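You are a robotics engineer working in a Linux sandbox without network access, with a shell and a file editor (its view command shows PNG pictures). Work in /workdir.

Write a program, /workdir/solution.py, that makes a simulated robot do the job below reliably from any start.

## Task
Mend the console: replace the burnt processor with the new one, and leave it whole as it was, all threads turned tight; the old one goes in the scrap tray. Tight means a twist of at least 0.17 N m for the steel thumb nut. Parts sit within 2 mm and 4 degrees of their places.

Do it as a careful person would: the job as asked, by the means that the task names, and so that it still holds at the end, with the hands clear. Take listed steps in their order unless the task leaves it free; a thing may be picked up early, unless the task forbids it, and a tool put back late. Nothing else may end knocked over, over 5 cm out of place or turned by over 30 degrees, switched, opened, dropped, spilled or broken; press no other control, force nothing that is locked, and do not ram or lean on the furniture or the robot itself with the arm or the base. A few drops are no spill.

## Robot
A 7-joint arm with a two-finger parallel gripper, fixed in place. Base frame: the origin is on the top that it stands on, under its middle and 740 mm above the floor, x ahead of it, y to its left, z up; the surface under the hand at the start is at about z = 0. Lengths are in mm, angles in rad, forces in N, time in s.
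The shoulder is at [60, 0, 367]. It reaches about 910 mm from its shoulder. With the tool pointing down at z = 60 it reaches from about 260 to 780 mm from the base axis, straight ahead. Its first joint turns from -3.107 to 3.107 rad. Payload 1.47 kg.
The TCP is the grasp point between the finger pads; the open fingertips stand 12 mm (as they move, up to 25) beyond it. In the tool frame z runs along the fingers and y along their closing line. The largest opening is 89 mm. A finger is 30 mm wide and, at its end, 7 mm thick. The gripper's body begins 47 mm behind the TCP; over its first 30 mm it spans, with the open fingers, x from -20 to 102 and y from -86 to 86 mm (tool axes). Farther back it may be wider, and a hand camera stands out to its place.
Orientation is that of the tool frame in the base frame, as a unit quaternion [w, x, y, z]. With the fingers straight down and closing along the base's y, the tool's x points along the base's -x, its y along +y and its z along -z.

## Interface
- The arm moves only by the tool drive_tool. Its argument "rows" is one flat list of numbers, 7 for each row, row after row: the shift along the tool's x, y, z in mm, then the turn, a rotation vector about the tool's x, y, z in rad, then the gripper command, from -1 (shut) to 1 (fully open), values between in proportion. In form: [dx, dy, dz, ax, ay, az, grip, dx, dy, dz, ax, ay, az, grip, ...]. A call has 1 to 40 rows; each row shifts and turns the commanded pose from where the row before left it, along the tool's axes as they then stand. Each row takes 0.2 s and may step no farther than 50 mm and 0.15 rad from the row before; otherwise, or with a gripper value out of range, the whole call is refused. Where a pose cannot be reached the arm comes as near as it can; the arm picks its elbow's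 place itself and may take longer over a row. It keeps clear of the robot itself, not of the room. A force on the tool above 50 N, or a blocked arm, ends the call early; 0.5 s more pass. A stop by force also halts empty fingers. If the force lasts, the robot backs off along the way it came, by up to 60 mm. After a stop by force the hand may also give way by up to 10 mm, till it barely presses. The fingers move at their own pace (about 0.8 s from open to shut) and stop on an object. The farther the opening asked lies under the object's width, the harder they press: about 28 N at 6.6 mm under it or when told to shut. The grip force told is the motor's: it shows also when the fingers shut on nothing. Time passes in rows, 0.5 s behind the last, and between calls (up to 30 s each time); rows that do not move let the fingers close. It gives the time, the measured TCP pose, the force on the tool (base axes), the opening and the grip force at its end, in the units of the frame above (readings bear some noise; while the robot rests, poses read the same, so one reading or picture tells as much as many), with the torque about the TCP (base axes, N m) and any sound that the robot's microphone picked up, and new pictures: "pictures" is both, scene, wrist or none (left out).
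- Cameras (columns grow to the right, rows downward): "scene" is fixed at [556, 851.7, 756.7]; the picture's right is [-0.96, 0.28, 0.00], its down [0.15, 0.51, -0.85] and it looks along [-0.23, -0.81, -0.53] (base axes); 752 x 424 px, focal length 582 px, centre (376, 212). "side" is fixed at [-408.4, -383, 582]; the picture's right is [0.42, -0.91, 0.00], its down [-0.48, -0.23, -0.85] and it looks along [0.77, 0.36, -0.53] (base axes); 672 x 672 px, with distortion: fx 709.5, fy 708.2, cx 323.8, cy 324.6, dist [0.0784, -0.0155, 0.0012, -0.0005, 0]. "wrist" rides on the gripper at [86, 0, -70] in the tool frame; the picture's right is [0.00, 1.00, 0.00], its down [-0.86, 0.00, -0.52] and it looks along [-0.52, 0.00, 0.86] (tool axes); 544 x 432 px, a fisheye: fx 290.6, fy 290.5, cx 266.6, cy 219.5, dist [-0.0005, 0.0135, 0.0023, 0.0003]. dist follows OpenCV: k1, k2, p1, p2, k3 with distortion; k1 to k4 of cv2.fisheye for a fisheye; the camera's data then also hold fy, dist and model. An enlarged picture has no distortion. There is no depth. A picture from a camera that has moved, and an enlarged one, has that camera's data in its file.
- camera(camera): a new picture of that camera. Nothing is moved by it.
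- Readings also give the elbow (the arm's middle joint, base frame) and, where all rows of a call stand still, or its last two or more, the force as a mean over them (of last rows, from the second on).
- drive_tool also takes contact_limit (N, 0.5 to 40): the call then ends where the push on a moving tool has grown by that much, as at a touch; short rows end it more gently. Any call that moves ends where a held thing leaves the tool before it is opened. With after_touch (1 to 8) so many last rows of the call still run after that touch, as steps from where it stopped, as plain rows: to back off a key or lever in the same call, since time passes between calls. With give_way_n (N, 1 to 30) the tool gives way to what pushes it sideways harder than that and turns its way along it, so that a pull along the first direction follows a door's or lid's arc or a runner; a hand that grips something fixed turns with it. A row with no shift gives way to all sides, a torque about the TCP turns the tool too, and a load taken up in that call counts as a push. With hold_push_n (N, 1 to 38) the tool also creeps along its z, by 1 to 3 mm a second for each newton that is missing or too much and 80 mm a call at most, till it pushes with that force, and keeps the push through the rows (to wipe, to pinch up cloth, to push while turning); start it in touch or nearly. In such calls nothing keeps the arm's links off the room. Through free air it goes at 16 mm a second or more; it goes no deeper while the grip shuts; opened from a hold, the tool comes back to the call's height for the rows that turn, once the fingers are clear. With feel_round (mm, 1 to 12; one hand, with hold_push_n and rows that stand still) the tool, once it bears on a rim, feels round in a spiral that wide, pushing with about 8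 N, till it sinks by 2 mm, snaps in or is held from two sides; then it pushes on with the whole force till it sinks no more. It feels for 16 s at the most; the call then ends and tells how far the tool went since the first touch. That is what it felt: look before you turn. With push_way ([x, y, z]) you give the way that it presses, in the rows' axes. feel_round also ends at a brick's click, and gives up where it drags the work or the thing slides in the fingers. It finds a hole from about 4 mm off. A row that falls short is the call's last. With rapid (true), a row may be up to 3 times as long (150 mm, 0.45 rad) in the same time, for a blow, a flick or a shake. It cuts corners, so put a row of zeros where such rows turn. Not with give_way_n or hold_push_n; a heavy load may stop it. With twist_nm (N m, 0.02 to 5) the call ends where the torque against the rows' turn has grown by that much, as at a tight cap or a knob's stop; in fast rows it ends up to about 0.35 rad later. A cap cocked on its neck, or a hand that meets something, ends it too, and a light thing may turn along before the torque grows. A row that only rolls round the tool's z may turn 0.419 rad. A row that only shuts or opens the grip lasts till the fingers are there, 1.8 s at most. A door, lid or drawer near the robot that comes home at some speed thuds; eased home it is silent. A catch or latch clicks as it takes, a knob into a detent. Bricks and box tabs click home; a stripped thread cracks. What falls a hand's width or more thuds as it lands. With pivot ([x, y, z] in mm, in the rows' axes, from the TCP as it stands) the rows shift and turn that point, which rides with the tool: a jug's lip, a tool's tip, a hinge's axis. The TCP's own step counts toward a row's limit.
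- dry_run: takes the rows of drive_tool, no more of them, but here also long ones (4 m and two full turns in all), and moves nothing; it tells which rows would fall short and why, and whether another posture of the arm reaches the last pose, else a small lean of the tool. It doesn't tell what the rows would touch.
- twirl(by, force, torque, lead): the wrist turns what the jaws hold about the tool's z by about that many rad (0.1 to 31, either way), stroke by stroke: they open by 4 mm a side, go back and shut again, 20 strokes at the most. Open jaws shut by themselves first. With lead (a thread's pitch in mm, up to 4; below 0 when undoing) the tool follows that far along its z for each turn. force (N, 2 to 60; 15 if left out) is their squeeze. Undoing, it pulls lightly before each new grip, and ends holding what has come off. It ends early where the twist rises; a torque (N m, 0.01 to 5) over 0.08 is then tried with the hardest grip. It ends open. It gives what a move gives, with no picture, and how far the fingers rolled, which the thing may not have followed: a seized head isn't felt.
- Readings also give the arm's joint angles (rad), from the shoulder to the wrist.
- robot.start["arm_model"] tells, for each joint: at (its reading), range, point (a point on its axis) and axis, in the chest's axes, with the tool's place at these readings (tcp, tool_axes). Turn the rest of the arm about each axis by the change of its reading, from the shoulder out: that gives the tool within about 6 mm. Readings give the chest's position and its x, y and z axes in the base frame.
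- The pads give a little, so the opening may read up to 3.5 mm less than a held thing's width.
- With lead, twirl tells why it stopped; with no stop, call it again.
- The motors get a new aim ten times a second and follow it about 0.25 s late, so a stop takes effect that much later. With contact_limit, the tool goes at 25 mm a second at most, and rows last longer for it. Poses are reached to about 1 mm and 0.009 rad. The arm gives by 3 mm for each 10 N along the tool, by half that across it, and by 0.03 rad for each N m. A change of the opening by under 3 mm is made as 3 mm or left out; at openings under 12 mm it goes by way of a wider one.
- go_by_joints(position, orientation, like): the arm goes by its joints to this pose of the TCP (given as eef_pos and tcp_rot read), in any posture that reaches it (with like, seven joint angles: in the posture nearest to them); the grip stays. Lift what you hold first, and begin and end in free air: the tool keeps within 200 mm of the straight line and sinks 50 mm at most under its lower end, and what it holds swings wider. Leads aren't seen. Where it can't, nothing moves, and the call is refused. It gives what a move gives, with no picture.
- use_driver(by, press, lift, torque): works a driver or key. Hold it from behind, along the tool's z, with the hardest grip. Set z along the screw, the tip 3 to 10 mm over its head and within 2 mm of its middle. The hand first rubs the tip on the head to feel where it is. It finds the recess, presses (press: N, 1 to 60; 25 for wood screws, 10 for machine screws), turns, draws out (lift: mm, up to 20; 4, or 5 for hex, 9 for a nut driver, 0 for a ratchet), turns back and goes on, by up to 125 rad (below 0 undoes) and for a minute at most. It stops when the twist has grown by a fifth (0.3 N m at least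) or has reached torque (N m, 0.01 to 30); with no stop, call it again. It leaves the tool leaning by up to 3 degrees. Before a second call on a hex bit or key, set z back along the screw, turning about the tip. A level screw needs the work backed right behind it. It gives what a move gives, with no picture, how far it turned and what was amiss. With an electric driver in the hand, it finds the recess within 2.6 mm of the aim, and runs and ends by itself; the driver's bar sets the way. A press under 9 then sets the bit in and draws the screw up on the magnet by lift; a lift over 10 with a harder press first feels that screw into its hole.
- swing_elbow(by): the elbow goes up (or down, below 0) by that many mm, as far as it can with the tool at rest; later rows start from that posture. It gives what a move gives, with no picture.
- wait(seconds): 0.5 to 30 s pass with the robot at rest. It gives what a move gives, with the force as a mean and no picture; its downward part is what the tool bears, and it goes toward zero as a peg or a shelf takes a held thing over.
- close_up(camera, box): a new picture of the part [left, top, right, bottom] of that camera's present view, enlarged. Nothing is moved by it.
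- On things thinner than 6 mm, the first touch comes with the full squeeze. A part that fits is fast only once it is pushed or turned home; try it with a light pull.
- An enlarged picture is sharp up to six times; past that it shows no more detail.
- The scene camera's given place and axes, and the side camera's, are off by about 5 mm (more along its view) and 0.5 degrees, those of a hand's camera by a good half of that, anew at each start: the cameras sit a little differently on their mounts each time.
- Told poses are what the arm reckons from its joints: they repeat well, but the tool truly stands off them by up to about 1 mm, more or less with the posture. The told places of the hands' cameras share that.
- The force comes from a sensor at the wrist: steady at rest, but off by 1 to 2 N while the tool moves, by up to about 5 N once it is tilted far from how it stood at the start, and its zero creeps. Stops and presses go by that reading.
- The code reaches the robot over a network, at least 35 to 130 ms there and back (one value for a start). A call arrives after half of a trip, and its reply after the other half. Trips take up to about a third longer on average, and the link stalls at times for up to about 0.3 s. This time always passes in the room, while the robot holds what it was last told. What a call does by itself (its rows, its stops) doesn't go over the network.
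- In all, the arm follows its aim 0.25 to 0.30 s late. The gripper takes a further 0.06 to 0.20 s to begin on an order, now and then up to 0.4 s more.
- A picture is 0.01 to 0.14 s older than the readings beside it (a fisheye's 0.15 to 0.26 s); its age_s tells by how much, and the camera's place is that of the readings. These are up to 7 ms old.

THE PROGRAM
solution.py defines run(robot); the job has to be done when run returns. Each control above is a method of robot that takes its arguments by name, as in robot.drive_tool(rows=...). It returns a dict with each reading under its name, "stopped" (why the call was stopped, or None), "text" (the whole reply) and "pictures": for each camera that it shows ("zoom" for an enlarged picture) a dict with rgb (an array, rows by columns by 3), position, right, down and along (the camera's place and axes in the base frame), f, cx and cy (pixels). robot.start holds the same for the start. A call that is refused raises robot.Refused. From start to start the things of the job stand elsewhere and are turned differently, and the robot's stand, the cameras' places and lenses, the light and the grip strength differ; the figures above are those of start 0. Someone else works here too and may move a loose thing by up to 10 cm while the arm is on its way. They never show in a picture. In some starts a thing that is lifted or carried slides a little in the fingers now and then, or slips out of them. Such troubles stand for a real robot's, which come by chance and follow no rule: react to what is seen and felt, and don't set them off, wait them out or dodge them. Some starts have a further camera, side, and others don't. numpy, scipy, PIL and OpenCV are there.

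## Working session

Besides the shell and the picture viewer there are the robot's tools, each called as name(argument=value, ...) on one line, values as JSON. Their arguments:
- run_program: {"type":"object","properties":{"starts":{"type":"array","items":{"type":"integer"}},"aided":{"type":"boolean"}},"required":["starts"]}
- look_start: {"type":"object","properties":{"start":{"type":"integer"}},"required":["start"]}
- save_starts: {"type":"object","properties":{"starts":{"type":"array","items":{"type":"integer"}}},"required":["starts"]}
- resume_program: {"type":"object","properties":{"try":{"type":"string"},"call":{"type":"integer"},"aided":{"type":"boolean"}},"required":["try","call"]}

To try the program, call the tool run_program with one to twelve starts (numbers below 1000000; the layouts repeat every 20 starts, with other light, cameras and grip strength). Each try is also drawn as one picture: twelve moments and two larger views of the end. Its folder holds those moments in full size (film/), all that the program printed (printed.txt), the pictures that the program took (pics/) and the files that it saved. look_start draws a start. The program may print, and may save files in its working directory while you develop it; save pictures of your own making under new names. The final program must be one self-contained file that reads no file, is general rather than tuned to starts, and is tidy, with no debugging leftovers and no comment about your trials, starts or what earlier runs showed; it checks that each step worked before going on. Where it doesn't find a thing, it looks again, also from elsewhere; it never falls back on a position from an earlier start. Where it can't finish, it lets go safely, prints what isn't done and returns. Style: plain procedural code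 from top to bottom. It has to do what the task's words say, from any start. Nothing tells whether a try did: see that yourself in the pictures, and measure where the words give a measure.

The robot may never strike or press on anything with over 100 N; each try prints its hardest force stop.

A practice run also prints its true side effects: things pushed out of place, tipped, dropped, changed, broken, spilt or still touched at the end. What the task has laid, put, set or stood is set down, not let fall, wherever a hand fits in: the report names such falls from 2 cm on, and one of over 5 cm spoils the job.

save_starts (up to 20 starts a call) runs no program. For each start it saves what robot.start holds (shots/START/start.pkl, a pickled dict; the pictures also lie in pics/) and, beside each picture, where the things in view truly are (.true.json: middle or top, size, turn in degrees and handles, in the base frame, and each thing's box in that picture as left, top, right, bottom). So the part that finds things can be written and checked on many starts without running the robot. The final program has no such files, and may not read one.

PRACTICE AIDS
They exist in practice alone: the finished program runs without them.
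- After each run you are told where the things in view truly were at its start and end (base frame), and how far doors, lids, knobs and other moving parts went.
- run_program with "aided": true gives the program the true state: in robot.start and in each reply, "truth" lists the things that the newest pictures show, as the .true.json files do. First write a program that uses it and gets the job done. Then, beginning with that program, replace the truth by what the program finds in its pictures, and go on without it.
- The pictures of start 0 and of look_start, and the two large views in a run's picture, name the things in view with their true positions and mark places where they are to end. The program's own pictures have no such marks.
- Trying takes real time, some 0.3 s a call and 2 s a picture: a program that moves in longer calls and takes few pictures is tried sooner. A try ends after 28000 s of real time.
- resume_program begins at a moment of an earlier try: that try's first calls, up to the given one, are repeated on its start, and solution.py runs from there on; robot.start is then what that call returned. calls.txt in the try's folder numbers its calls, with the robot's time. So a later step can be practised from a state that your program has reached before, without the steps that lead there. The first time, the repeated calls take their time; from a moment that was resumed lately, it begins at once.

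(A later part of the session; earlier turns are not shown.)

run_program(starts=[155,160,1081,1013,1086,1087,1072,1061,1073,1090,1016,1075], aided=true)

```text
start 155: the program ran to its end; ended at 1272 s after 874 calls; force stops 0; side effects: none; picture: runs/035_start155/film.png
truly, at the start (base frame, mm): new processor middle [663.0, 369.0, 15.0], turned -135.0 degrees; heat sink middle [604.0, 146.0, 47.0], turned -135.0 degrees; cooling fan middle [604.0, 146.0, 62.0], turned -135.0 degrees; steel thumb nut middle [644.0, 185.0, 76.0], turned -135.0 degrees; steel thumb nut middle [564.0, 106.0, 76.0], turned -135.0 degrees; scrap tray top [458.0, 11.0, 4.0], turned 61.0 degrees; scrap tray middle [458.0, 11.0, 11.0], turned -119.0 degrees; memory card middle [380.0, -141.0, 37.0], turned -135.0 degrees; video card middle [231.0, -106.0, 37.0], turned -135.0 degrees; open console middle [614.0, 136.0, 42.0], turned -135.0 degrees; sound card middle [348.0, -173.0, 37.0], turned -135.0 degrees; processor card middle [316.0, -205.0, 37.0], turned -135.0 degrees
truly, at the end (base frame, mm): new processor middle [604.0, 146.0, 24.0], turned -135.0 degrees; heat sink middle [604.0, 146.0, 47.0], turned -135.0 degrees; cooling fan middle [604.0, 146.0, 62.0], turned -135.0 degrees; steel thumb nut middle [643.0, 185.0, 76.0], turned 82.0 degrees; steel thumb nut middle [564.0, 106.0, 76.0], turned 20.0 degrees; burnt processor middle [457.0, 12.0, 9.0], turned -118.0 degrees; scrap tray top [458.0, 12.0, 4.0], turned 61.0 degrees; scrap tray middle [458.0, 12.0, 11.0], turned -119.0 degrees; memory card middle [380.0, -141.0, 37.0], turned -135.0 degrees; sound card middle [348.0, -173.0, 37.0], turned -135.0 degrees; open console middle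 [613.0, 136.0, 42.0], turned -135.0 degrees; video card middle [231.0, -106.0, 37.0], turned -135.0 degrees; processor card middle [316.0, -205.0, 37.0], turned -135.0 degrees; leaflet middle [812.0, 43.0, 133.0], turned -133.0 degrees
The console is mended, and the burnt processor is in the scrap tray.
t 1271.7 calls 874

start 160: the program ran to its end; ended at 1331 s after 865 calls; force stops 0; side effects: none; picture: runs/035_start160/film.png
truly, at the start (base frame, mm): new processor middle [380.0, 86.0, 15.0], turned -135.0 degrees; heat sink middle [321.0, -137.0, 47.0], turned -135.0 degrees; cooling fan middle [321.0, -137.0, 62.0], turned -135.0 degrees; steel thumb nut middle [361.0, -98.0, 76.0], turned -135.0 degrees; steel thumb nut middle [281.0, -177.0, 76.0], turned -135.0 degrees; scrap tray top [137.0, -309.0, 4.0], turned 47.0 degrees; red plug middle [614.0, 94.0, 6.0], turned 45.0 degrees; red plug middle [638.0, 118.0, 6.0], turned 45.0 degrees; red patch lead middle [549.0, 183.0, 3.0]; blue plug middle [664.0, 144.0, 6.0], turned 45.0 degrees; blue plug middle [688.0, 168.0, 6.0], turned 45.0 degrees; blue patch lead middle [598.0, 233.0, 3.0]; open console middle [331.0, -147.0, 42.0], turned -135.0 degrees; yellow plug middle [632.0, 365.0, 6.0], turned -45.0 degrees; leaflet middle [489.0, -317.0, 133.0], turned -133.0 degrees; yellow plug middle [608.0, 389.0, 6.0], turned -45.0 degrees
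truly, at the end (base frame, mm): new processor middle [320.0, -137.0, 24.0], turned -135.0 degrees; heat sink middle [320.0, -137.0, 47.0], turned -135.0 degrees; cooling fan middle [320.0, -137.0, 62.0], turned -135.0 degrees; steel thumb nut middle [359.0, -97.0, 76.0], turned 74.0 degrees; steel thumb nut middle [280.0, -176.0, 76.0], turned 28.0 degrees; burnt processor middle [137.0, -310.0, 9.0], turned 137.0 degrees; scrap tray top [137.0, -309.0, 4.0], turned 47.0 degrees; scrap tray middle [137.0, -309.0, 11.0], turned -133.0 degrees; memory card middle [97.0, -424.0, 37.0], turned -135.0 degrees; sound card middle [65.0, -456.0, 37.0], turned -135.0 degrees; video card middle [-52.0, -388.0, 37.0], turned -135.0 degrees; processor card middle [33.0, -487.0, 37.0], turned -135.0 degrees; open console middle [330.0, -146.0, 42.0], turned -135.0 degrees; leaflet middle [489.0, -317.0, 133.0], turned -133.0 degrees; guide comb middle [-175.0, -532.0, 18.0], turned -135.0 degrees
The console is mended, and the burnt processor is in the scrap tray.
t 1331.1 calls 865

start 1081: the program ran to its end; ended at 1384 s after 1059 calls; force stops 0; side effects: none; picture: runs/035_start1081/film.png
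truly, at the start (base frame, mm): new processor middle [730.0, -208.0, 15.0], turned -180.0 degrees; heat sink middle [530.0, -324.0, 47.0], turned 180.0 degrees; cooling fan middle [530.0, -324.0, 62.0], turned -180.0 degrees; steel thumb nut middle [586.0, -324.0, 76.0], turned -180.0 degrees; steel thumb nut middle [474.0, -324.0, 76.0], turned -180.0 degrees; scrap tray top [315.0, -254.0, 4.0], turned 32.0 degrees; scrap tray middle [315.0, -254.0, 11.0], turned -148.0 degrees
truly, at the end (base frame, mm): new processor middle [529.0, -323.0, 24.0], turned -180.0 degrees; heat sink middle [529.0, -323.0, 47.0], turned -180.0 degrees; cooling fan middle [530.0, -324.0, 62.0], turned 180.0 degrees; steel thumb nut middle [586.0, -323.0, 76.0], turned 22.0 degrees; steel thumb nut middle [474.0, -323.0, 76.0], turned -25.0 degrees; burnt processor middle [314.0, -254.0, 9.0], turned 122.0 degrees; scrap tray top [315.0, -254.0, 4.0], turned 32.0 degrees; scrap tray middle [315.0, -254.0, 11.0], turned -148.0 degrees; memory card middle [169.0, -368.0, 37.0], turned -180.0 degrees; sound card middle [124.0, -368.0, 37.0], turned -180.0 degrees; video card middle [89.0, -238.0, 37.0], turned -180.0 degrees; open console middle [530.0, -337.0, 42.0], turned 180.0 degrees; processor card middle [79.0, -368.0, 37.0], turned -180.0 degrees
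The console is mended, and the burnt processor is in the scrap tray.
t 1384.2 calls 1059

start 1013: the program ran to its end; ended at 1419 s after 937 calls; force stops 0; side effects: none; picture: runs/035_start1013/film.png
truly, at the start (base frame, mm): new processor middle [380.0, 157.0, 15.0], turned -135.0 degrees; heat sink middle [321.0, -67.0, 47.0], turned -135.0 degrees; cooling fan middle [321.0, -67.0, 62.0], turned -135.0 degrees; steel thumb nut middle [361.0, -27.0, 76.0], turned -135.0 degrees; steel thumb nut middle [281.0, -106.0, 76.0], turned -135.0 degrees; scrap tray top [181.0, -285.0, 4.0], turned 18.0 degrees; scrap tray middle [181.0, -285.0, 11.0], turned -162.0 degrees; leaflet middle [506.0, -234.0, 133.0], turned -137.0 degrees; memory card middle [97.0, -353.0, 37.0], turned -135.0 degrees; open console middle [331.0, -76.0, 42.0], turned -135.0 degrees; sound card middle [65.0, -385.0, 37.0], turned -135.0 degrees; processor card middle [33.0, -417.0, 37.0], turned -135.0 degrees; video card middle [-52.0, -318.0, 37.0], turned -135.0 degrees
truly, at the end (base frame, mm): new processor middle [319.0, -66.0, 24.0], turned -135.0 degrees; heat sink middle [319.0, -66.0, 47.0], turned -135.0 degrees; cooling fan middle [319.0, -66.0, 62.0], turned -135.0 degrees; steel thumb nut middle [358.0, -26.0, 76.0], turned 55.0 degrees; steel thumb nut middle [279.0, -105.0, 76.0], turned -52.0 degrees; burnt processor middle [178.0, -285.0, 9.0], turned 109.0 degrees; scrap tray top [180.0, -285.0, 4.0], turned 18.0 degrees; memory card middle [97.0, -353.0, 37.0], turned -135.0 degrees; scrap tray middle [180.0, -285.0, 11.0], turned -162.0 degrees; sound card middle [65.0, -385.0, 37.0], turned -135.0 degrees; processor card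 middle [33.0, -417.0, 37.0], turned -135.0 degrees; video card middle [-52.0, -318.0, 37.0], turned -135.0 degrees; open console middle [329.0, -75.0, 42.0], turned -135.0 degrees; leaflet middle [506.0, -234.0, 133.0], turned -137.0 degrees
The console is mended, and the burnt processor is in the scrap tray.
t 1418.5 calls 937

start 1086: the program ran to its end; ended at 1290 s after 882 calls; force stops 0; side effects: none; picture: runs/035_start1086/film.png
truly, at the start (base frame, mm): new processor middle [734.0, 440.0, 15.0], turned -135.0 degrees; heat sink middle [675.0, 216.0, 47.0], turned -135.0 degrees; cooling fan middle [675.0, 216.0, 62.0], turned -135.0 degrees; steel thumb nut middle [714.0, 256.0, 76.0], turned -135.0 degrees; steel thumb nut middle [635.0, 177.0, 76.0], turned -135.0 degrees; burnt processor middle [675.0, 216.0, 24.0], turned -135.0 degrees; scrap tray top [453.0, 108.0, 4.0], turned 49.0 degrees; scrap tray middle [453.0, 108.0, 11.0], turned -131.0 degrees
truly, at the end (base frame, mm): new processor middle [674.0, 216.0, 24.0], turned -135.0 degrees; heat sink middle [674.0, 216.0, 47.0], turned -135.0 degrees; cooling fan middle [675.0, 216.0, 62.0], turned -135.0 degrees; steel thumb nut middle [713.0, 256.0, 76.0], turned 69.0 degrees; steel thumb nut middle [634.0, 177.0, 76.0], turned 22.0 degrees; burnt processor middle [454.0, 109.0, 9.0], turned -131.0 degrees; scrap tray top [453.0, 108.0, 4.0], turned 49.0 degrees; scrap tray middle [453.0, 108.0, 11.0], turned -131.0 degrees; memory card middle [450.0, -70.0, 37.0], turned -135.0 degrees; video card middle [302.0, -35.0, 37.0], turned -135.0 degrees; sound card middle [418.0, -102.0, 37.0], turned -135.0 degrees; processor card middle [387.0, -134.0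, 37.0], turned -135.0 degrees; open console middle [684.0, 206.0, 42.0], turned -135.0 degrees; leaflet middle [773.0, 9.0, 133.0], turned -133.0 degrees
The console is mended, and the burnt processor is in the scrap tray.
t 1289.7 calls 882

start 1087: the program ran to its end; ended at 1241 s after 865 calls; force stops 0; side effects: none; picture: runs/035_start1087/film.png
truly, at the start (base frame, mm): new processor middle [208.0, 630.0, 15.0], turned -90.0 degrees; heat sink middle [324.0, 430.0, 47.0], turned -90.0 degrees; cooling fan middle [324.0, 430.0, 62.0], turned -90.0 degrees; steel thumb nut middle [324.0, 486.0, 76.0], turned -90.0 degrees; steel thumb nut middle [324.0, 374.0, 76.0], turned -90.0 degrees; scrap tray top [297.0, 210.0, 4.0], turned 66.0 degrees; open console middle [338.0, 430.0, 42.0], turned -90.0 degrees; scrap tray middle [297.0, 210.0, 11.0], turned -114.0 degrees
truly, at the end (base frame, mm): new processor middle [323.0, 429.0, 24.0], turned -90.0 degrees; heat sink middle [323.0, 429.0, 47.0], turned -90.0 degrees; cooling fan middle [323.0, 430.0, 62.0], turned -90.0 degrees; steel thumb nut middle [323.0, 485.0, 76.0], turned 122.0 degrees; steel thumb nut middle [323.0, 373.0, 76.0], turned 55.0 degrees; burnt processor middle [296.0, 209.0, 9.0], turned -115.0 degrees; scrap tray top [297.0, 210.0, 4.0], turned 66.0 degrees; scrap tray middle [297.0, 210.0, 11.0], turned -114.0 degrees; memory card middle [368.0, 69.0, 37.0], turned -90.0 degrees; sound card middle [368.0, 24.0, 37.0], turned -90.0 degrees; video card middle [238.0, -11.0, 37.0], turned -90.0 degrees; leaflet middle [535.0, 340.0, 133.0], turned -90.0 degrees; processor card middle [368.0, -21.0, 37.0], turned -90.0 degrees; open console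 middle [337.0, 429.0, 42.0], turned -90.0 degrees
The console is mended, and the burnt processor is in the scrap tray.
t 1240.7 calls 865

start 1072: the program ran to its end; ended at 1244 s after 873 calls; force stops 0; side effects: none; picture: runs/035_start1072/film.png
truly, at the start (base frame, mm): new processor middle [730.0, -208.0, 15.0], turned -180.0 degrees; heat sink middle [530.0, -324.0, 47.0], turned 180.0 degrees; cooling fan middle [530.0, -324.0, 62.0], turned -180.0 degrees; steel thumb nut middle [586.0, -324.0, 76.0], turned -180.0 degrees; steel thumb nut middle [474.0, -324.0, 76.0], turned -180.0 degrees; scrap tray top [276.0, -365.0, 4.0], turned 8.0 degrees; open console middle [530.0, -338.0, 42.0], turned -180.0 degrees; scrap tray middle [276.0, -365.0, 11.0], turned -172.0 degrees; memory card middle [169.0, -368.0, 37.0], turned -180.0 degrees; video card middle [89.0, -238.0, 37.0], turned -180.0 degrees; leaflet middle [549.0, -555.0, 133.0], turned -177.0 degrees; sound card middle [124.0, -368.0, 37.0], turned -180.0 degrees
truly, at the end (base frame, mm): new processor middle [529.0, -324.0, 24.0], turned -180.0 degrees; heat sink middle [529.0, -323.0, 47.0], turned -180.0 degrees; cooling fan middle [529.0, -324.0, 62.0], turned -180.0 degrees; steel thumb nut middle [585.0, -323.0, 76.0], turned 31.0 degrees; steel thumb nut middle [473.0, -323.0, 76.0], turned -33.0 degrees; burnt processor middle [276.0, -365.0, 9.0], turned -171.0 degrees; scrap tray top [276.0, -365.0, 4.0], turned 8.0 degrees; memory card middle [169.0, -368.0, 37.0], turned -180.0 degrees; scrap tray middle [276.0, -365.0, 11.0], turned -172.0 degrees; sound card middle [124.0, -368.0, 37.0], turned -180.0 degrees; processor card middle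 [79.0, -368.0, 37.0], turned -180.0 degrees; video card middle [89.0, -238.0, 37.0], turned -180.0 degrees; open console middle [529.0, -337.0, 42.0], turned -180.0 degrees; leaflet middle [549.0, -555.0, 133.0], turned -177.0 degrees
The console is mended, and the burnt processor is in the scrap tray.
t 1243.9 calls 873

start 1061: the program ran to its end; ended at 1224 s after 860 calls; force stops 0; side effects: none; picture: runs/035_start1061/film.png
truly, at the start (base frame, mm): new processor middle [730.0, -208.0, 15.0], turned -180.0 degrees; heat sink middle [530.0, -324.0, 47.0], turned 180.0 degrees; cooling fan middle [530.0, -324.0, 62.0], turned -180.0 degrees; steel thumb nut middle [586.0, -324.0, 76.0], turned -180.0 degrees; steel thumb nut middle [474.0, -324.0, 76.0], turned -180.0 degrees; scrap tray top [315.0, -254.0, 4.0], turned 32.0 degrees; memory card middle [169.0, -368.0, 37.0], turned -180.0 degrees; sound card middle [124.0, -368.0, 37.0], turned -180.0 degrees; processor card middle [79.0, -368.0, 37.0], turned -180.0 degrees; video card middle [89.0, -238.0, 37.0], turned -180.0 degrees; scrap tray middle [315.0, -254.0, 11.0], turned -148.0 degrees; leaflet middle [-110.0, -577.0, 133.0], turned 180.0 degrees; guide comb middle [-100.0, -253.0, 18.0], turned -180.0 degrees
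truly, at the end (base frame, mm): new processor middle [530.0, -324.0, 24.0], turned -180.0 degrees; heat sink middle [529.0, -324.0, 47.0], turned -180.0 degrees; cooling fan middle [530.0, -324.0, 62.0], turned 180.0 degrees; steel thumb nut middle [585.0, -323.0, 76.0], turned 35.0 degrees; steel thumb nut middle [473.0, -323.0, 76.0], turned -20.0 degrees; burnt processor middle [314.0, -253.0, 9.0], turned 122.0 degrees; scrap tray top [315.0, -254.0, 4.0], turned 32.0 degrees; scrap tray middle [315.0, -254.0, 11.0], turned -148.0 degrees; memory card middle [169.0, -368.0, 37.0], turned -180.0 degrees; sound card middle [124.0, -368.0, 37.0], turned -180.0 degrees; video card middle [89.0, -238.0, 37.0], turned -180.0 degrees; open console middle [529.0, -337.0, 42.0], turned -180.0 degrees; processor card middle [79.0, -368.0, 37.0], turned -180.0 degrees
The console is mended, and the burnt processor is in the scrap tray.
t 1223.7 calls 860

start 1073: the program ran to its end; ended at 1362 s after 889 calls; force stops 0; side effects: none; picture: runs/035_start1073/film.png
truly, at the start (base frame, mm): new processor middle [380.0, 157.0, 15.0], turned -135.0 degrees; heat sink middle [321.0, -67.0, 47.0], turned -135.0 degrees; cooling fan middle [321.0, -67.0, 62.0], turned -135.0 degrees; steel thumb nut middle [361.0, -27.0, 76.0], turned -135.0 degrees; steel thumb nut middle [281.0, -106.0, 76.0], turned -135.0 degrees; scrap tray top [181.0, -285.0, 4.0], turned 18.0 degrees; red patch lead middle [549.0, 254.0, 3.0]; red plug middle [615.0, 165.0, 6.0], turned 45.0 degrees; red plug middle [639.0, 189.0, 6.0], turned 45.0 degrees; open console middle [331.0, -76.0, 42.0], turned -135.0 degrees; blue plug middle [664.0, 214.0, 6.0], turned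 45.0 degrees; blue patch lead middle [598.0, 303.0, 3.0]; blue plug middle [688.0, 238.0, 6.0], turned 45.0 degrees; leaflet middle [506.0, -234.0, 133.0], turned -137.0 degrees
truly, at the end (base frame, mm): new processor middle [319.0, -66.0, 24.0], turned -135.0 degrees; heat sink middle [319.0, -66.0, 47.0], turned -135.0 degrees; cooling fan middle [320.0, -66.0, 62.0], turned -135.0 degrees; steel thumb nut middle [359.0, -26.0, 76.0], turned 23.0 degrees; steel thumb nut middle [280.0, -105.0, 76.0], turned -16.0 degrees; burnt processor middle [178.0, -284.0, 9.0], turned 110.0 degrees; scrap tray top [179.0, -286.0, 4.0], turned 18.0 degrees; memory card middle [97.0, -353.0, 37.0], turned -135.0 degrees; scrap tray middle [179.0, -286.0, 11.0], turned -162.0 degrees; sound card middle [65.0, -385.0, 37.0], turned -135.0 degrees; processor card middle [33.0, -417.0, 37.0], turned -135.0 degrees; video card middle [-52.0, -318.0, 37.0], turned -135.0 degrees; open console middle [329.0, -76.0, 42.0], turned -135.0 degrees; leaflet middle [506.0, -234.0, 133.0], turned -137.0 degrees
The console is mended, and the burnt processor is in the scrap tray.
t 1362.2 calls 889

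start 1090: the program ran to its end; ended at 1257 s after 906 calls; force stops 0; side effects: none; picture: runs/035_start1090/film.png
truly, at the start (base frame, mm): new processor middle [730.0, -208.0, 15.0], turned -180.0 degrees; heat sink middle [530.0, -324.0, 47.0], turned 180.0 degrees; cooling fan middle [530.0, -324.0, 62.0], turned -180.0 degrees; steel thumb nut middle [586.0, -324.0, 76.0], turned -180.0 degrees; steel thumb nut middle [474.0, -324.0, 76.0], turned -180.0 degrees; scrap tray top [313.0, -285.0, 4.0], turned 13.0 degrees; memory card middle [169.0, -368.0, 37.0], turned -180.0 degrees; sound card middle [124.0, -368.0, 37.0], turned -180.0 degrees; processor card middle [79.0, -368.0, 37.0], turned -180.0 degrees; video card middle [89.0, -238.0, 37.0], turned -180.0 degrees; scrap tray middle [313.0, -285.0, 11.0], turned -167.0 degrees; leaflet middle [-110.0, -577.0, 133.0], turned 180.0 degrees
truly, at the end (base frame, mm): new processor middle [530.0, -324.0, 24.0], turned -180.0 degrees; heat sink middle [530.0, -324.0, 47.0], turned -180.0 degrees; cooling fan middle [530.0, -324.0, 62.0], turned -180.0 degrees; steel thumb nut middle [586.0, -323.0, 76.0], turned 26.0 degrees; steel thumb nut middle [474.0, -323.0, 76.0], turned -14.0 degrees; burnt processor middle [314.0, -286.0, 9.0], turned -168.0 degrees; scrap tray top [314.0, -286.0, 4.0], turned 13.0 degrees; scrap tray middle [314.0, -286.0, 11.0], turned -167.0 degrees; memory card middle [169.0, -368.0, 37.0], turned -180.0 degrees; sound card middle [124.0, -368.0, 37.0], turned -180.0 degrees; video card middle [89.0, -238.0, 37.0], turned -180.0 degrees; processor card middle [79.0, -368.0, 37.0], turned -180.0 degrees; open console middle [530.0, -337.0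, 42.0], turned -180.0 degrees; leaflet middle [543.0, -546.0, 133.0], turned 178.0 degrees
The console is mended, and the burnt processor is in the scrap tray.
t 1257.0 calls 906

start 1016: the program ran to its end; ended at 1256 s after 891 calls; force stops 0; side effects: none; picture: runs/035_start1016/film.png
truly, at the start (base frame, mm): new processor middle [451.0, 157.0, 15.0], turned -135.0 degrees; heat sink middle [392.0, -67.0, 47.0], turned -135.0 degrees; cooling fan middle [392.0, -67.0, 62.0], turned -135.0 degrees; steel thumb nut middle [431.0, -27.0, 76.0], turned -135.0 degrees; steel thumb nut middle [352.0, -106.0, 76.0], turned -135.0 degrees; burnt processor middle [392.0, -67.0, 24.0], turned -135.0 degrees; scrap tray top [240.0, -208.0, 4.0], turned 53.0 degrees; red patch lead middle [620.0, 254.0, 3.0]; blue patch lead middle [669.0, 303.0, 3.0]; red plug middle [685.0, 165.0, 6.0], turned 45.0 degrees; red plug middle [709.0, 189.0, 6.0], turned 45.0 degrees; blue plug middle [735.0, 214.0, 6.0], turned 45.0 degrees; blue plug middle [759.0, 238.0, 6.0], turned 45.0 degrees; open console middle [402.0, -76.0, 42.0], turned -135.0 degrees; yellow plug middle [679.0, 459.0, 6.0], turned -45.0 degrees
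truly, at the end (base frame, mm): new processor middle [391.0, -66.0, 24.0], turned -135.0 degrees; heat sink middle [391.0, -66.0, 47.0], turned -135.0 degrees; cooling fan middle [391.0, -66.0, 62.0], turned -135.0 degrees; steel thumb nut middle [430.0, -26.0, 76.0], turned 80.0 degrees; steel thumb nut middle [351.0, -105.0, 76.0], turned 29.0 degrees; burnt processor middle [238.0, -207.0, 9.0], turned 143.0 degrees; scrap tray top [240.0, -208.0, 4.0], turned 53.0 degrees; scrap tray middle [240.0, -208.0, 11.0], turned -127.0 degrees; memory card middle [167.0, -353.0, 37.0], turned -135.0 degrees; sound card middle [136.0, -385.0, 37.0], turned -135.0 degrees; open console middle [401.0, -75.0, 42.0], turned -135.0 degrees; video card middle [19.0, -318.0, 37.0], turned -135.0 degrees; processor card middle [104.0, -417.0, 37.0], turned -135.0 degrees; leaflet middle [546.0, -232.0, 133.0], turned -141.0 degrees
The console is mended, and the burnt processor is in the scrap tray.
t 1256.4 calls 891

start 1075: the program ran to its end; ended at 1233 s after 888 calls; force stops 0; side effects: none; picture: runs/035_start1075/film.png
truly, at the start (base frame, mm): new processor middle [663.0, 369.0, 15.0], turned -135.0 degrees; heat sink middle [604.0, 146.0, 47.0], turned -135.0 degrees; cooling fan middle [604.0, 146.0, 62.0], turned -135.0 degrees; steel thumb nut middle [644.0, 185.0, 76.0], turned -135.0 degrees; steel thumb nut middle [564.0, 106.0, 76.0], turned -135.0 degrees; scrap tray top [458.0, 11.0, 4.0], turned 61.0 degrees; open console middle [614.0, 136.0, 42.0], turned -135.0 degrees; scrap tray middle [458.0, 11.0, 11.0], turned -119.0 degrees
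truly, at the end (base frame, mm): new processor middle [603.0, 145.0, 24.0], turned -135.0 degrees; heat sink middle [603.0, 145.0, 47.0], turned -135.0 degrees; cooling fan middle [603.0, 146.0, 62.0], turned -135.0 degrees; steel thumb nut middle [642.0, 185.0, 76.0], turned 65.0 degrees; steel thumb nut middle [563.0, 106.0, 76.0], turned 26.0 degrees; burnt processor middle [456.0, 11.0, 9.0], turned -119.0 degrees; scrap tray top [458.0, 12.0, 4.0], turned 61.0 degrees; scrap tray middle [458.0, 12.0, 11.0], turned -119.0 degrees; memory card middle [380.0, -141.0, 37.0], turned -135.0 degrees; sound card middle [348.0, -173.0, 37.0], turned -135.0 degrees; open console middle [612.0, 136.0, 42.0], turned -135.0 degrees; video card middle [231.0, -106.0, 37.0], turned -135.0 degrees; processor card middle [316.0, -205.0, 37.0], turned -135.0 degrees; leaflet middle [812.0, 43.0, 133.0], turned -133.0 degrees
The console is mended, and the burnt processor is in the scrap tray.
t 1233.0 calls 888
```

```bash
cd /workdir && rm -rf src_v7 && cp -r src src_v7
cat x_break.py; cat slides.py | head -30; python3 slides.py 035; for s in 1081 1013 1090; do echo == $s; grep -E "^ *[0-9]+ +[0-9.]+ \.?>|False|None" runs/035_start$s/log.txt | grep -v "= None *$" | grep -v "lower\|< sight" | cut -c1-150 | head -90; done
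```

```text
_wd = withdraw
def withdraw(robot):
    _wd(robot)
    if set(NUTS) <= STATE["seated"]:
        for name in NUTS:
            reach_for(robot, name, 2)
            roll(robot, 0.5 - STATE["joints"][6]); set_fingers(robot, 0)
            t0 = note(robot.wait(seconds=0.6))["ft_torque"][2]; out = []
            for k in range(9):
                roll(robot, -0.02)
                out.append(round(note(robot.wait(seconds=0.5))["ft_torque"][2] - t0, 2))
            _log(f"BREAK {name} {out}")
            set_fingers(robot, 33.5); twist_tight(robot)
        rise(robot, 250)
import sys,re,glob,numpy as np
for f in sorted(glob.glob(f'/workdir/runs/{sys.argv[1]}*/log.txt')):
    L=open(f).read().split('\n'); out=[]; first=None; name=''
    for l in L:
        m=re.search(r'> (pick|unscrew) (.*)',l)
        if m: name=m[2]
        if '< measure_held' in l:
            v=[np.array(x.split(),float) for x in re.findall(r'\[([^\]]*)\]',l.split(' = ')[1])[:2]]
            q=max(eval(l.split(' q')[-1]) or [0])
            if '[2 2' in l: first=v
            if q<0.75: out.append(f'{l.split()[0]}:{name} q{q}')
            if first is not None and (np.abs(v[0]-first[0]).max()>1.6 or np.abs(v[1]-first[1]).max()>35): out.append(f'{l.split()[0]}:{name} d{np.round(v[0]-first[0],1)} r{v[1]-first[1]}'); first=v
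        if 'left the tool' in l or 'thud' in l: out.append(f'{l.split()[0]}:{name} LEFT '+re.search(r'\[[^\]]*\]',l.split('}')[1])[0])
    print(f.split('/')[-2],'; '.join(out))
035_start1013 440:heat sink LEFT [322.5, 241.8, 120.5]; 726:second nut d[ 0.  -0.1 -2.6] r[-1.  0.  0.]
035_start1016 518:first nut d[ 2.   0.  -1.9] r[0. 0. 0.]; 523:first nut d[-1.9 -0.1  2.4] r[0. 0. 0.]
035_start1061 
035_start1072 682:second nut d[-0.   0.1 -2.5] r[0. 0. 0.]
035_start1073 
035_start1075 
035_start1081 
035_start1086 
035_start1087 388:new processor d[ 0.2 -0.4  2.3] r[-1. -5. -1.]
035_start1090 292:fan LEFT [533.4, -107.9, 40.5]; 313:heat sink LEFT [530.2, -323.7, 101.3]
035_start155 293:fan d[0.1 0.2 7.4] r[ 0.  1. -2.]; 318:heat sink d[0.1 0.  6.6] r[ 1. 11.  1.]; 434:heat sink d[0.3 0.  2.2] r[4. 4. 2.]
035_start160 358:burnt processor d[-0.  -0.   2.8] r[-4.  5.  1.]; 436:heat sink d[ 0.4 -0.3  4.5] r[ 1. -3.  1.]
== 1081
   0    0.0 > find_console 
   6   23.9 > calibrate 
  19   58.1 < calibrate  = None [-0.48  0.66 -5.04] [1.7 3.6 0.1] P(529.6,-324.9,0.0 y-0.1 t0.0) T[530.0, -324.0, 62.0]y-180.0t0 bias [-0.45 -0.81  0.
  19   58.1 > survey 
  32  100.6 > take_off first nut
  32  100.6 .> unscrew first nut
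  41  110.9 ...< line_up H(585.7,-324.7,123.5 h-0.1 l0.0) = None err [-0.04 -0.25  0.1 ] [ 0.  2. -3.]
 117  215.4 .> pick first nut
 128  227.9 ...< line_up H(585.5,-324.9,126.0 h-0.1 l0.0) = None err [ 0.02 -0.35  0.45] [-0. -2. -4.]
 134  235.3 .> park first nut
 146  255.2 > take_off second nut
 146  255.2 .> unscrew second nut
 159  268.6 ...< line_up H(473.4,-324.7,123.6 h-0.1 l0.0) = None err [-0.09  0.33  0.12] [-2.  2. -1.]
 235  373.7 .> pick second nut
 246  384.5 ...< line_up H(473.3,-325.0,126.5 h-0.1 l0.0) = None err [ 0.18 -0.24  0.81] [ 4.  6. -4.]
 252  391.9 .> park second nut
 264  411.9 > take_off fan
 264  411.9 .> pick fan
 275  423.8 ...< line_up H(529.4,-324.3,105.3 h0.2 l0.0) = None err [0.13 0.01 0.16] [-2.  2. -0.]
 281  432.3 .> park fan
 293  452.2 > take_off heat sink
 293  452.2 .> pick heat sink
 309  470.4 ...< line_up H(529.6,-324.5,78.6 h0.2 l0.0) = None err [-0.77 -0.48  0.21] [ 2. -4. -3.]
 315  480.1 .> park heat sink
 327  500.9 > scrap burnt processor
 330  504.1 .< locate tray = P(314.6,-255.3,-0.0 y32.0 t0.0) q[1.0, 1.0, 1.0] T[315.0, -254.0, 4.0]y32.0tNone T[315.0, -254.0, 11.0]y-148.0t0
 330  504.1 .> pick burnt processor
 346  522.6 ...< line_up H(529.2,-324.4,66.1 h0.2 l0.0) = None err [ 0.   -0.65 -0.49] [-4. -2.  3.]
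 352  529.9 .> put_in_tray burnt processor
 364  550.5 .< locate tray = P(314.5,-255.5,-0.0 y32.0 t0.0) q[0.99, 0.99, 0.99] T[315.0, -254.0, 4.0]y32.0tNone T[315.0, -254.0, 11.0]y-148.0t0
 367  554.3 > put_on new processor
 367  554.3 .> pick new processor
 378  572.3 ...< line_up H(729.4,-209.0,56.0 h-0.1 l0.0) = None err [-0.18 -0.06  0.2 ] [ 2. -4. -4.]
 384  579.9 .> put_on_seat new processor
 400  596.3 ..< line_up H(529.1,-324.8,47.6 h-0.2 l0.4) = None err [-0.01  0.33  0.54] [-2.  2. -3.]
 424  616.5 ..< line_up H(529.1,-324.7,47.6 h0.1 l0.5) = None err [-0.   -0.28  0.02] [-4. -1.  4.]
 435  630.6 .< sits_right new processor = False 
 435  630.6 .> pick new processor
 444  642.9 ...< line_up H(530.5,-324.8,67.4 h0.1 l0.0) = None err [-0.07  0.29  0.  ] [2. 6. 1.]
 450  650.1 .> put_on_seat new processor
 464  663.0 ..< line_up H(529.4,-325.0,48.0 h-0.3 l-0.5) = None err [-0.2  -0.1   0.12] [ 4. -3. -2.]
 488  684.1 ..< line_up H(529.3,-324.7,47.9 h-0.4 l-0.5) = None err [ 0.19 -0.22  0.23] [ 0. -8.  1.]
 514  707.0 ..< line_up H(530.1,-324.5,47.3 h-0.2 l-0.4) = None err [-0.08 -0.26  0.57] [ 3. -1.  2.]
 538  729.4 ..< line_up H(529.1,-324.0,47.9 h-0.3 l-0.4) = None err [ 0.13 -0.09 -0.24] [3. 2. 3.]
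 567  756.9 ..< line_up H(528.4,-324.9,47.7 h-0.3 l-0.4) = None err [0.07 0.42 0.35] [ 3. -2. -1.]
 578  770.9 > put_on heat sink
 578  770.9 .> pick heat sink
 591  788.2 ...< line_up H(300.7,-394.9,49.0 h-0.0 l0.0) = None err [0.31 0.04 0.2 ] [-2. -8. -3.]
 597  799.1 .> put_on_seat heat sink
 611  811.9 ..< line_up H(528.2,-324.5,109.0 h-0.1 l0.3) = None err [-0.06  0.12 -0.53] [ 4. -0. -2.]
 621  828.6 > put_on fan
 621  828.6 .> pick fan
 635  846.5 ...< line_up H(530.6,-115.9,49.8 h-0.3 l0.0) = None err [-0.81 -0.39  0.3 ] [ 2. -2. -2.]
 641  857.4 .> put_on_seat fan
 655  870.3 ..< line_up H(529.8,-324.7,98.6 h0.0 l-0.1) = None err [0.25 0.02 0.11] [1. 6. 1.]
 665  882.2 > put_on first nut
 665  882.2 .> pick first nut
 672  894.1 ...< line_up H(615.3,-198.6,51.2 h-0.1 l0.0) = None err [0.17 0.15 0.6 ] [ 2. -4. -0.]
 678  904.3 .> put_on_seat first nut
 694  919.6 ..< line_up H(585.8,-324.5,111.8 h-0.1 l0.0) = None err [-0.11 -0.06 -0.18] [-4.  2. -0.]
 704  930.9 > run_down first nut
 720  947.3 ..< line_up H(585.6,-324.4,128.4 h-0.1 l0.0) = None err [0.04 0.16 0.46] [ 2. -4. -1.]
 721  949.2 .> turn_nut -7.01
 805 1071.6 > back_off first nut
 820 1087.4 ..< line_up H(585.4,-324.2,122.6 h-0.1 l0.0) = None err [-0.33  0.12  0.19] [-6. -2. -1.]
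 821 1089.4 .> turn_nut 0.80
 836 1109.6 > put_on second nut
 836 1109.6 .> pick second nut
 850 1128.0 ...< line_up H(474.4,-199.1,51.2 h-0.1 l0.0) = None err [ 0.21  0.03 -0.3 ] [ 4. 10.  1.]
 856 1138.2 .> put_on_seat second nut
 874 1155.4 ..< line_up H(473.7,-324.5,113.2 h-0.0 l0.0) = None err [ 0.18 -0.21 -0.24] [-4.  4.  0.]
 887 1167.9 > run_down second nut
 903 1183.1 ..< line_up H(473.2,-324.2,128.1 h-0.1 l0.0) = None err [-0.35  0.23  0.19] [2. 4. 0.]
 904 1185.1 .> turn_nut -6.84
 983 1292.1 > tighten second nut
 998 1306.5 ..< line_up H(473.2,-323.9,123.5 h-0.3 l0.0) = None err [-0.09  0.15  0.07] [-4.  2.  0.]
1008 1324.4 > tighten first nut
1019 1335.4 ..< line_up H(584.9,-324.1,123.5 h-0.2 l0.0) = None err [-0.09  0.28 -0.12] [-2.  2. -2.]
1029 1350.8 > tighten second nut
1042 1363.8 ..< line_up H(473.3,-324.0,123.7 h-0.2 l0.0) = None err [-0.13 -0.14 -0.15] [-2. -2. -4.]
1052 1374.9 > scrap burnt processor
1055 1378.1 .< locate tray = P(314.5,-255.4,-0.0 y32.0 t0.0) q[0.99, 0.99, 0.99] T[315.0, -254.0, 4.0]y32.0tNone T[315.0, -254.0, 11.0]y-148.0t0
1058 1381.9 > withdraw 
== 1013
   0    0.0 > find_console 
   3   16.0 > calibrate 
  15   51.2 < calibrate  = None [-0.61 -0.54  4.51] [  5.2   9.2 -11.6] P(321.2,-67.1,0.0 y45.6 t0.0) T[321.0, -67.0, 62.0]y-135.0t0 bias [ 0.33 -0.87
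  15   51.2 > survey 
  28   99.3 > take_off first nut
  28   99.3 .> unscrew first nut
  39  113.4 ...< line_up H(361.1,-27.3,123.2 h45.5 l0.0) = None err [ 0.12 -0.16  0.24] [ 4.  2. -0.]
 115  228.1 .> pick first nut
 131  245.1 ...< line_up H(360.8,-27.5,126.1 h45.6 l0.0) = None err [ 0.29  0.21 -0.22] [-2. -1.  0.]
 137  253.1 .> park first nut
 149  275.1 > take_off second nut
 149  275.1 .> unscrew second nut
 165  294.7 ...< line_up H(281.7,-106.7,123.4 h45.6 l0.0) = None err [ 0.74  0.25 -0.  ] [0. 0. 3.]
 241  409.6 .> pick second nut
 257  426.3 ...< line_up H(281.1,-106.5,126.7 h45.4 l0.0) = None err [-0.31 -0.15 -0.04] [-1.  2. -2.]
 263  434.2 .> park second nut
 275  457.5 > take_off fan
 275  457.5 .> pick fan
 286  472.4 ...< line_up H(320.8,-66.7,105.2 h45.8 l0.0) = None err [ 0.28  0.13 -0.06] [-4. -2. -0.]
 292  481.9 .> park fan
 304  503.9 > take_off heat sink
 304  503.9 .> pick heat sink
 320  524.0 ...< line_up H(320.5,-66.5,78.7 h45.7 l0.0) = None err [0.29 0.45 0.09] [0. 4. 1.]
 326  534.5 .> park heat sink
 338  557.5 > scrap burnt processor
 341  565.8 .< locate tray = P(181.3,-285.9,-0.0 y108.6 t0.0) q[1.0, 1.0, 1.0] T[181.0, -285.0, 4.0]y18.0tNone T[181.0, -285.0, 11.0]y-162.0t0
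 341  565.8 .> pick burnt processor
 357  587.8 ...< line_up H(320.6,-66.9,66.3 h45.5 l0.0) = None err [-0.21 -0.06 -0.15] [ 4. -0. -3.]
 363  595.9 .> put_in_tray burnt processor
 375  620.5 .< locate tray = P(180.8,-286.0,-0.0 y108.6 t0.0) q[1.0, 1.0, 1.0] T[180.0, -285.0, 4.0]y18.0tNone T[180.0, -285.0, 11.0]y-162.0t0
 378  626.0 > put_on new processor
 378  626.0 .> pick new processor
 392  648.8 ...< line_up H(380.7,156.7,56.0 h45.5 l0.0) = None err [0.06 0.07 0.2 ] [ 6.  0. -9.]
 398  657.1 .> put_on_seat new processor
 414  676.5 ..< line_up H(321.3,-66.4,47.7 h44.9 l0.6) = None err [ 0.25 -0.03  0.35] [-1.  1.  2.]
 425  691.3 > put_on heat sink
 425  691.3 .> pick heat sink
 434  707.8 ...< line_up H(322.6,241.5,49.0 h45.9 l0.0) = None err [ 0.2  -0.15 -0.01] [2. 1. 2.]
 442  721.4 ..< lift heat sink P(322.6,241.5,0.0 y45.9 t0.0) = False 
 442  721.4 .< pick heat sink = False 
 442  721.4 .> pick heat sink
 453  740.0 ...< line_up H(319.0,243.0,49.0 h41.0 l0.0) = None err [ 0.21 -0.28  0.09] [-1.  2.  1.]
 459  751.6 .> put_on_seat heat sink
 475  769.5 ..< line_up H(320.8,-66.8,109.1 h45.4 l-0.1) = None err [-0.15  0.24  0.04] [ 4. -0.  1.]
 485  787.6 > put_on fan
 485  787.6 .> pick fan
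 499  807.4 ...< line_up H(476.0,91.6,49.8 h45.8 l0.0) = None err [ 0.32 -0.06  0.1 ] [ 2. -4. -2.]
 505  819.1 .> put_on_seat fan
 519  833.5 ..< line_up H(320.8,-66.5,98.4 h45.0 l-0.5) = None err [-0.17  0.02  0.14] [ 1. -1.  1.]
 529  846.9 > put_on first nut
 529  846.9 .> pick first nut
 542  866.4 ...< line_up H(295.0,93.1,51.2 h45.4 l0.0) = None err [ 0.01  0.06 -0.4 ] [ 0. -6.  2.]
 548  877.5 .> put_on_seat first nut
 567  897.3 ..< line_up H(360.1,-27.5,111.9 h45.4 l0.0) = None err [-0.25  0.01 -0.07] [ 3. -1.  2.]
 577  908.2 > run_down first nut
 592  924.4 ..< line_up H(359.9,-27.2,127.7 h45.7 l0.0) = None err [0.08 0.26 0.34] [2. 1. 4.]
 593  926.4 .> turn_nut -6.41
 677 1057.9 > back_off first nut
 686 1067.4 ..< line_up H(359.2,-27.1,122.4 h45.8 l0.0) = None err [-0.26 -0.06 -0.08] [ 1. -2. -0.]
 687 1069.5 .> turn_nut 0.80
 702 1090.7 > put_on second nut
 702 1090.7 .> pick second nut
 715 1111.0 ...< line_up H(261.6,153.2,51.2 h45.8 l0.0) = None err [0.28 0.15 0.5 ] [ 4.  2. -5.]
 721 1121.8 .> put_on_seat second nut
 733 1135.1 ..< line_up H(281.0,-105.8,109.7 h45.9 l0.0) = None err [ 0.14 -0.17  1.18] [ 2. -4.  5.]
 755 1156.0 ..< line_up H(281.0,-105.8,109.9 h45.9 l0.0) = None err [0.01 0.09 0.83] [ 2. -4.  4.]
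 765 1166.9 > run_down second nut
 780 1182.6 ..< line_up H(280.2,-106.1,128.2 h45.7 l0.0) = None err [-0.05  0.23 -0.  ] [-0. -0. -2.]
 781 1184.6 .> turn_nut -6.83
 860 1313.9 > tighten second nut
 873 1328.5 ..< line_up H(279.8,-105.5,123.3 h45.5 l0.0) = None err [ 0.33  0.   -0.65] [-1.  2. -4.]
 883 1344.5 > tighten first nut
 892 1354.6 ..< line_up H(358.8,-26.6,123.3 h45.4 l0.0) = None err [-0.05  0.25 -0.09] [-2. -1.  4.]
 902 1368.2 > tighten second nut
 918 1386.8 ..< line_up H(279.4,-105.5,123.2 h45.5 l0.0) = None err [ 0.18 -0.38  0.28] [-0.  0.  3.]
 928 1398.3 > scrap burnt processor
 931 1403.4 .< locate tray = P(180.8,-286.5,-0.0 y108.7 t0.0) q[1.0, 1.0, 1.0] T[180.0, -285.0, 4.0]y18.0tNone T[180.0, -285.0, 11.0]y-162.0t0
 936 1415.8 > withdraw 
== 1090
   0    0.0 > find_console 
   3   15.7 > calibrate 
  15   49.0 < calibrate  = None [ 0.7  -3.41  1.13] [-4.8 -5.2  2.9] P(530.2,-323.3,0.0 y-0.3 t0.0) T[530.0, -324.0, 62.0]y-180.0t0 bias [-0.05  0.91 
  15   49.0 > survey 
  28   91.4 > take_off first nut
  28   91.4 .> unscrew first nut
  41  106.4 ...< line_up H(586.2,-323.6,123.4 h-0.4 l0.0) = None err [ 0.2   0.09 -0.03] [ 0. -0. -1.]
 117  213.7 .> pick first nut
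 130  229.9 ...< line_up H(585.9,-323.6,126.3 h-0.4 l0.0) = None err [ 0.04 -0.09  0.56] [-0. -2.  1.]
 136  237.2 .> park first nut
 148  257.5 > take_off second nut
 148  257.5 .> unscrew second nut
 159  269.7 ...< line_up H(474.1,-323.7,123.4 h-0.3 l0.0) = None err [0.21 0.06 0.22] [-2. -6. -4.]
 235  378.3 .> pick second nut
 248  393.0 ...< line_up H(474.3,-323.9,126.7 h-0.3 l0.0) = None err [-0.11  0.07 -0.07] [-4.  4. -1.]
 254  400.3 .> park second nut
 266  420.4 > take_off fan
 266  420.4 .> pick fan
 282  438.3 ...< line_up H(529.9,-323.2,105.2 h0.0 l0.0) = None err [-0.36  0.8  -0.83] [ 2.  0. -7.]
 288  447.1 .> park fan
 292  455.0 ...< measure_held  = False [-0.56  0.35 26.02] [ 3.  1. -4.] w25.3 q[0.91]
 293  456.6 ..< set_down P(531.4,-107.3,0.0 y-0.3 t0.0) = False 
 296  459.3 > take_off heat sink
 296  459.3 .> pick heat sink
 307  474.8 ...< line_up H(530.1,-323.3,78.7 h0.0 l0.0) = None err [ 0.04 -0.28 -0.13] [ 0.  0. -0.]
 315  486.6 ..< lift heat sink P(530.2,-323.2,29.7 y0.0 t0.4) = False 
 315  486.6 .< pick heat sink = False 
 315  486.6 .> pick heat sink
 331  504.0 ...< line_up H(529.6,-324.1,78.8 h-0.3 l0.0) = None err [-0.08  0.52  0.23] [ 4.  4. -0.]
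 337  513.9 .> park heat sink
 349  534.1 > scrap burnt processor
 352  537.6 .< locate tray = P(313.1,-285.1,-0.0 y12.7 t0.0) q[1.0, 1.0, 1.0] T[313.0, -285.0, 4.0]y13.0tNone T[313.0, -285.0, 11.0]y-167.0t0
 352  537.6 .> pick burnt processor
 363  551.5 ...< line_up H(530.0,-323.3,66.4 h-0.1 l0.0) = None err [-0.15 -0.3  -0.09] [ 2.  2. -4.]
 369  558.9 .> put_in_tray burnt processor
 381  578.5 .< locate tray = P(313.3,-285.2,-0.0 y12.7 t0.0) q[1.0, 1.0, 1.0] T[314.0, -286.0, 4.0]y13.0tNone T[314.0, -286.0, 11.0]y-167.0t0
 384  581.3 > put_on new processor
 384  581.3 .> pick new processor
 395  599.8 ...< line_up H(730.1,-207.3,56.0 h-0.3 l0.0) = None err [-0.08  0.21 -0.  ] [-2. -2.  0.]
 401  607.4 .> put_on_seat new processor
 420  627.1 ..< line_up H(530.2,-323.2,47.7 h-0.1 l-0.2) = None err [ 0.07 -0.12  0.21] [ 1. -0. -5.]
 444  648.2 ..< line_up H(530.2,-323.3,47.9 h-0.1 l-0.2) = None err [ 0.11  0.01 -0.47] [ 3.  1. -4.]
 455  662.5 > put_on heat sink
 455  662.5 .> pick heat sink
 464  676.0 ...< line_up H(367.8,-153.3,49.0 h-0.5 l0.0) = None err [-0.33  0.08  0.19] [ 0. -0.  3.]
 470  687.0 .> put_on_seat heat sink
 484  699.7 ..< line_up H(530.1,-322.9,109.9 h0.1 l0.3) = None err [ 0.09 -0.18  0.  ] [-2.  1.  2.]
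 494  717.3 > put_on fan
 494  717.3 .> pick fan
 503  731.0 ...< line_up H(535.4,-89.8,49.8 h-0.7 l0.0) = None err [0.15 0.28 0.3 ] [ 4. -0.  0.]
 509  742.2 .> put_on_seat fan
 527  760.1 ..< line_up H(529.6,-322.9,99.0 h0.2 l-0.1) = None err [-0.1   0.18 -0.02] [ 4. -2. -1.]
 537  772.1 > put_on first nut
 537  772.1 .> pick first nut
 550  790.0 ...< line_up H(585.9,-191.5,51.2 h-0.4 l0.0) = None err [0.18 0.11 0.3 ] [0. 6. 0.]
 556  800.4 .> put_on_seat first nut
 568  813.5 ..< line_up H(586.4,-323.0,112.7 h-0.4 l0.0) = None err [0.18 0.1  1.71] [-6.  0.  1.]
 578  824.0 > run_down first nut
 587  832.9 ..< line_up H(586.0,-323.2,128.2 h-0.3 l0.0) = None err [-0.28 -0.03  0.3 ] [ 2.  6. -2.]
 588  834.9 .> turn_nut -6.76
 672  956.5 > back_off first nut
 683  968.0 ..< line_up H(585.8,-322.9,122.7 h-0.2 l0.0) = None err [-0.3   0.02 -0.3 ] [-2.  0. -1.]
 684  970.0 .> turn_nut 0.80
 699  989.2 > put_on second nut
 699  989.2 .> pick second nut
 713 1008.9 ...< line_up H(475.3,-190.7,51.2 h-0.2 l0.0) = None err [-0.35  0.03 -0.1 ] [0. 0. 5.]
 719 1019.1 .> put_on_seat second nut
 731 1029.7 ..< line_up H(475.0,-322.8,112.7 h-0.1 l0.0) = None err [-0.09  0.09  0.33] [0. 2. 4.]
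 741 1040.8 > run_down second nut
 754 1054.1 ..< line_up H(473.9,-322.9,127.9 h-0.2 l0.0) = None err [-0.05  0.12  0.27] [ 0.  2. -4.]
 755 1056.1 .> turn_nut -6.79
 834 1169.1 > tighten second nut
 843 1179.0 ..< line_up H(473.8,-323.1,123.3 h-0.3 l0.0) = None err [0.13 0.08 0.25] [-0. -2.  5.]
 853 1193.5 > tighten first nut
 866 1207.5 ..< line_up H(585.7,-322.6,123.4 h-0.3 l0.0) = None err [ 0.12 -0.09 -0.5 ] [-2.  2.  2.]
 876 1222.1 > tighten second nut
 889 1236.6 ..< line_up H(473.9,-322.9,123.3 h-0.3 l0.0) = None err [ 0.08 -0.33 -0.03] [-4.  6.  1.]
 899 1248.3 > scrap burnt processor
 902 1251.5 .< locate tray = P(313.6,-285.5,-0.0 y12.7 t0.0) q[1.0, 1.0, 1.0] T[314.0, -286.0, 4.0]y13.0tNone T[314.0, -286.0, 11.0]y-167.0t0
 905 1254.4 > withdraw 
```

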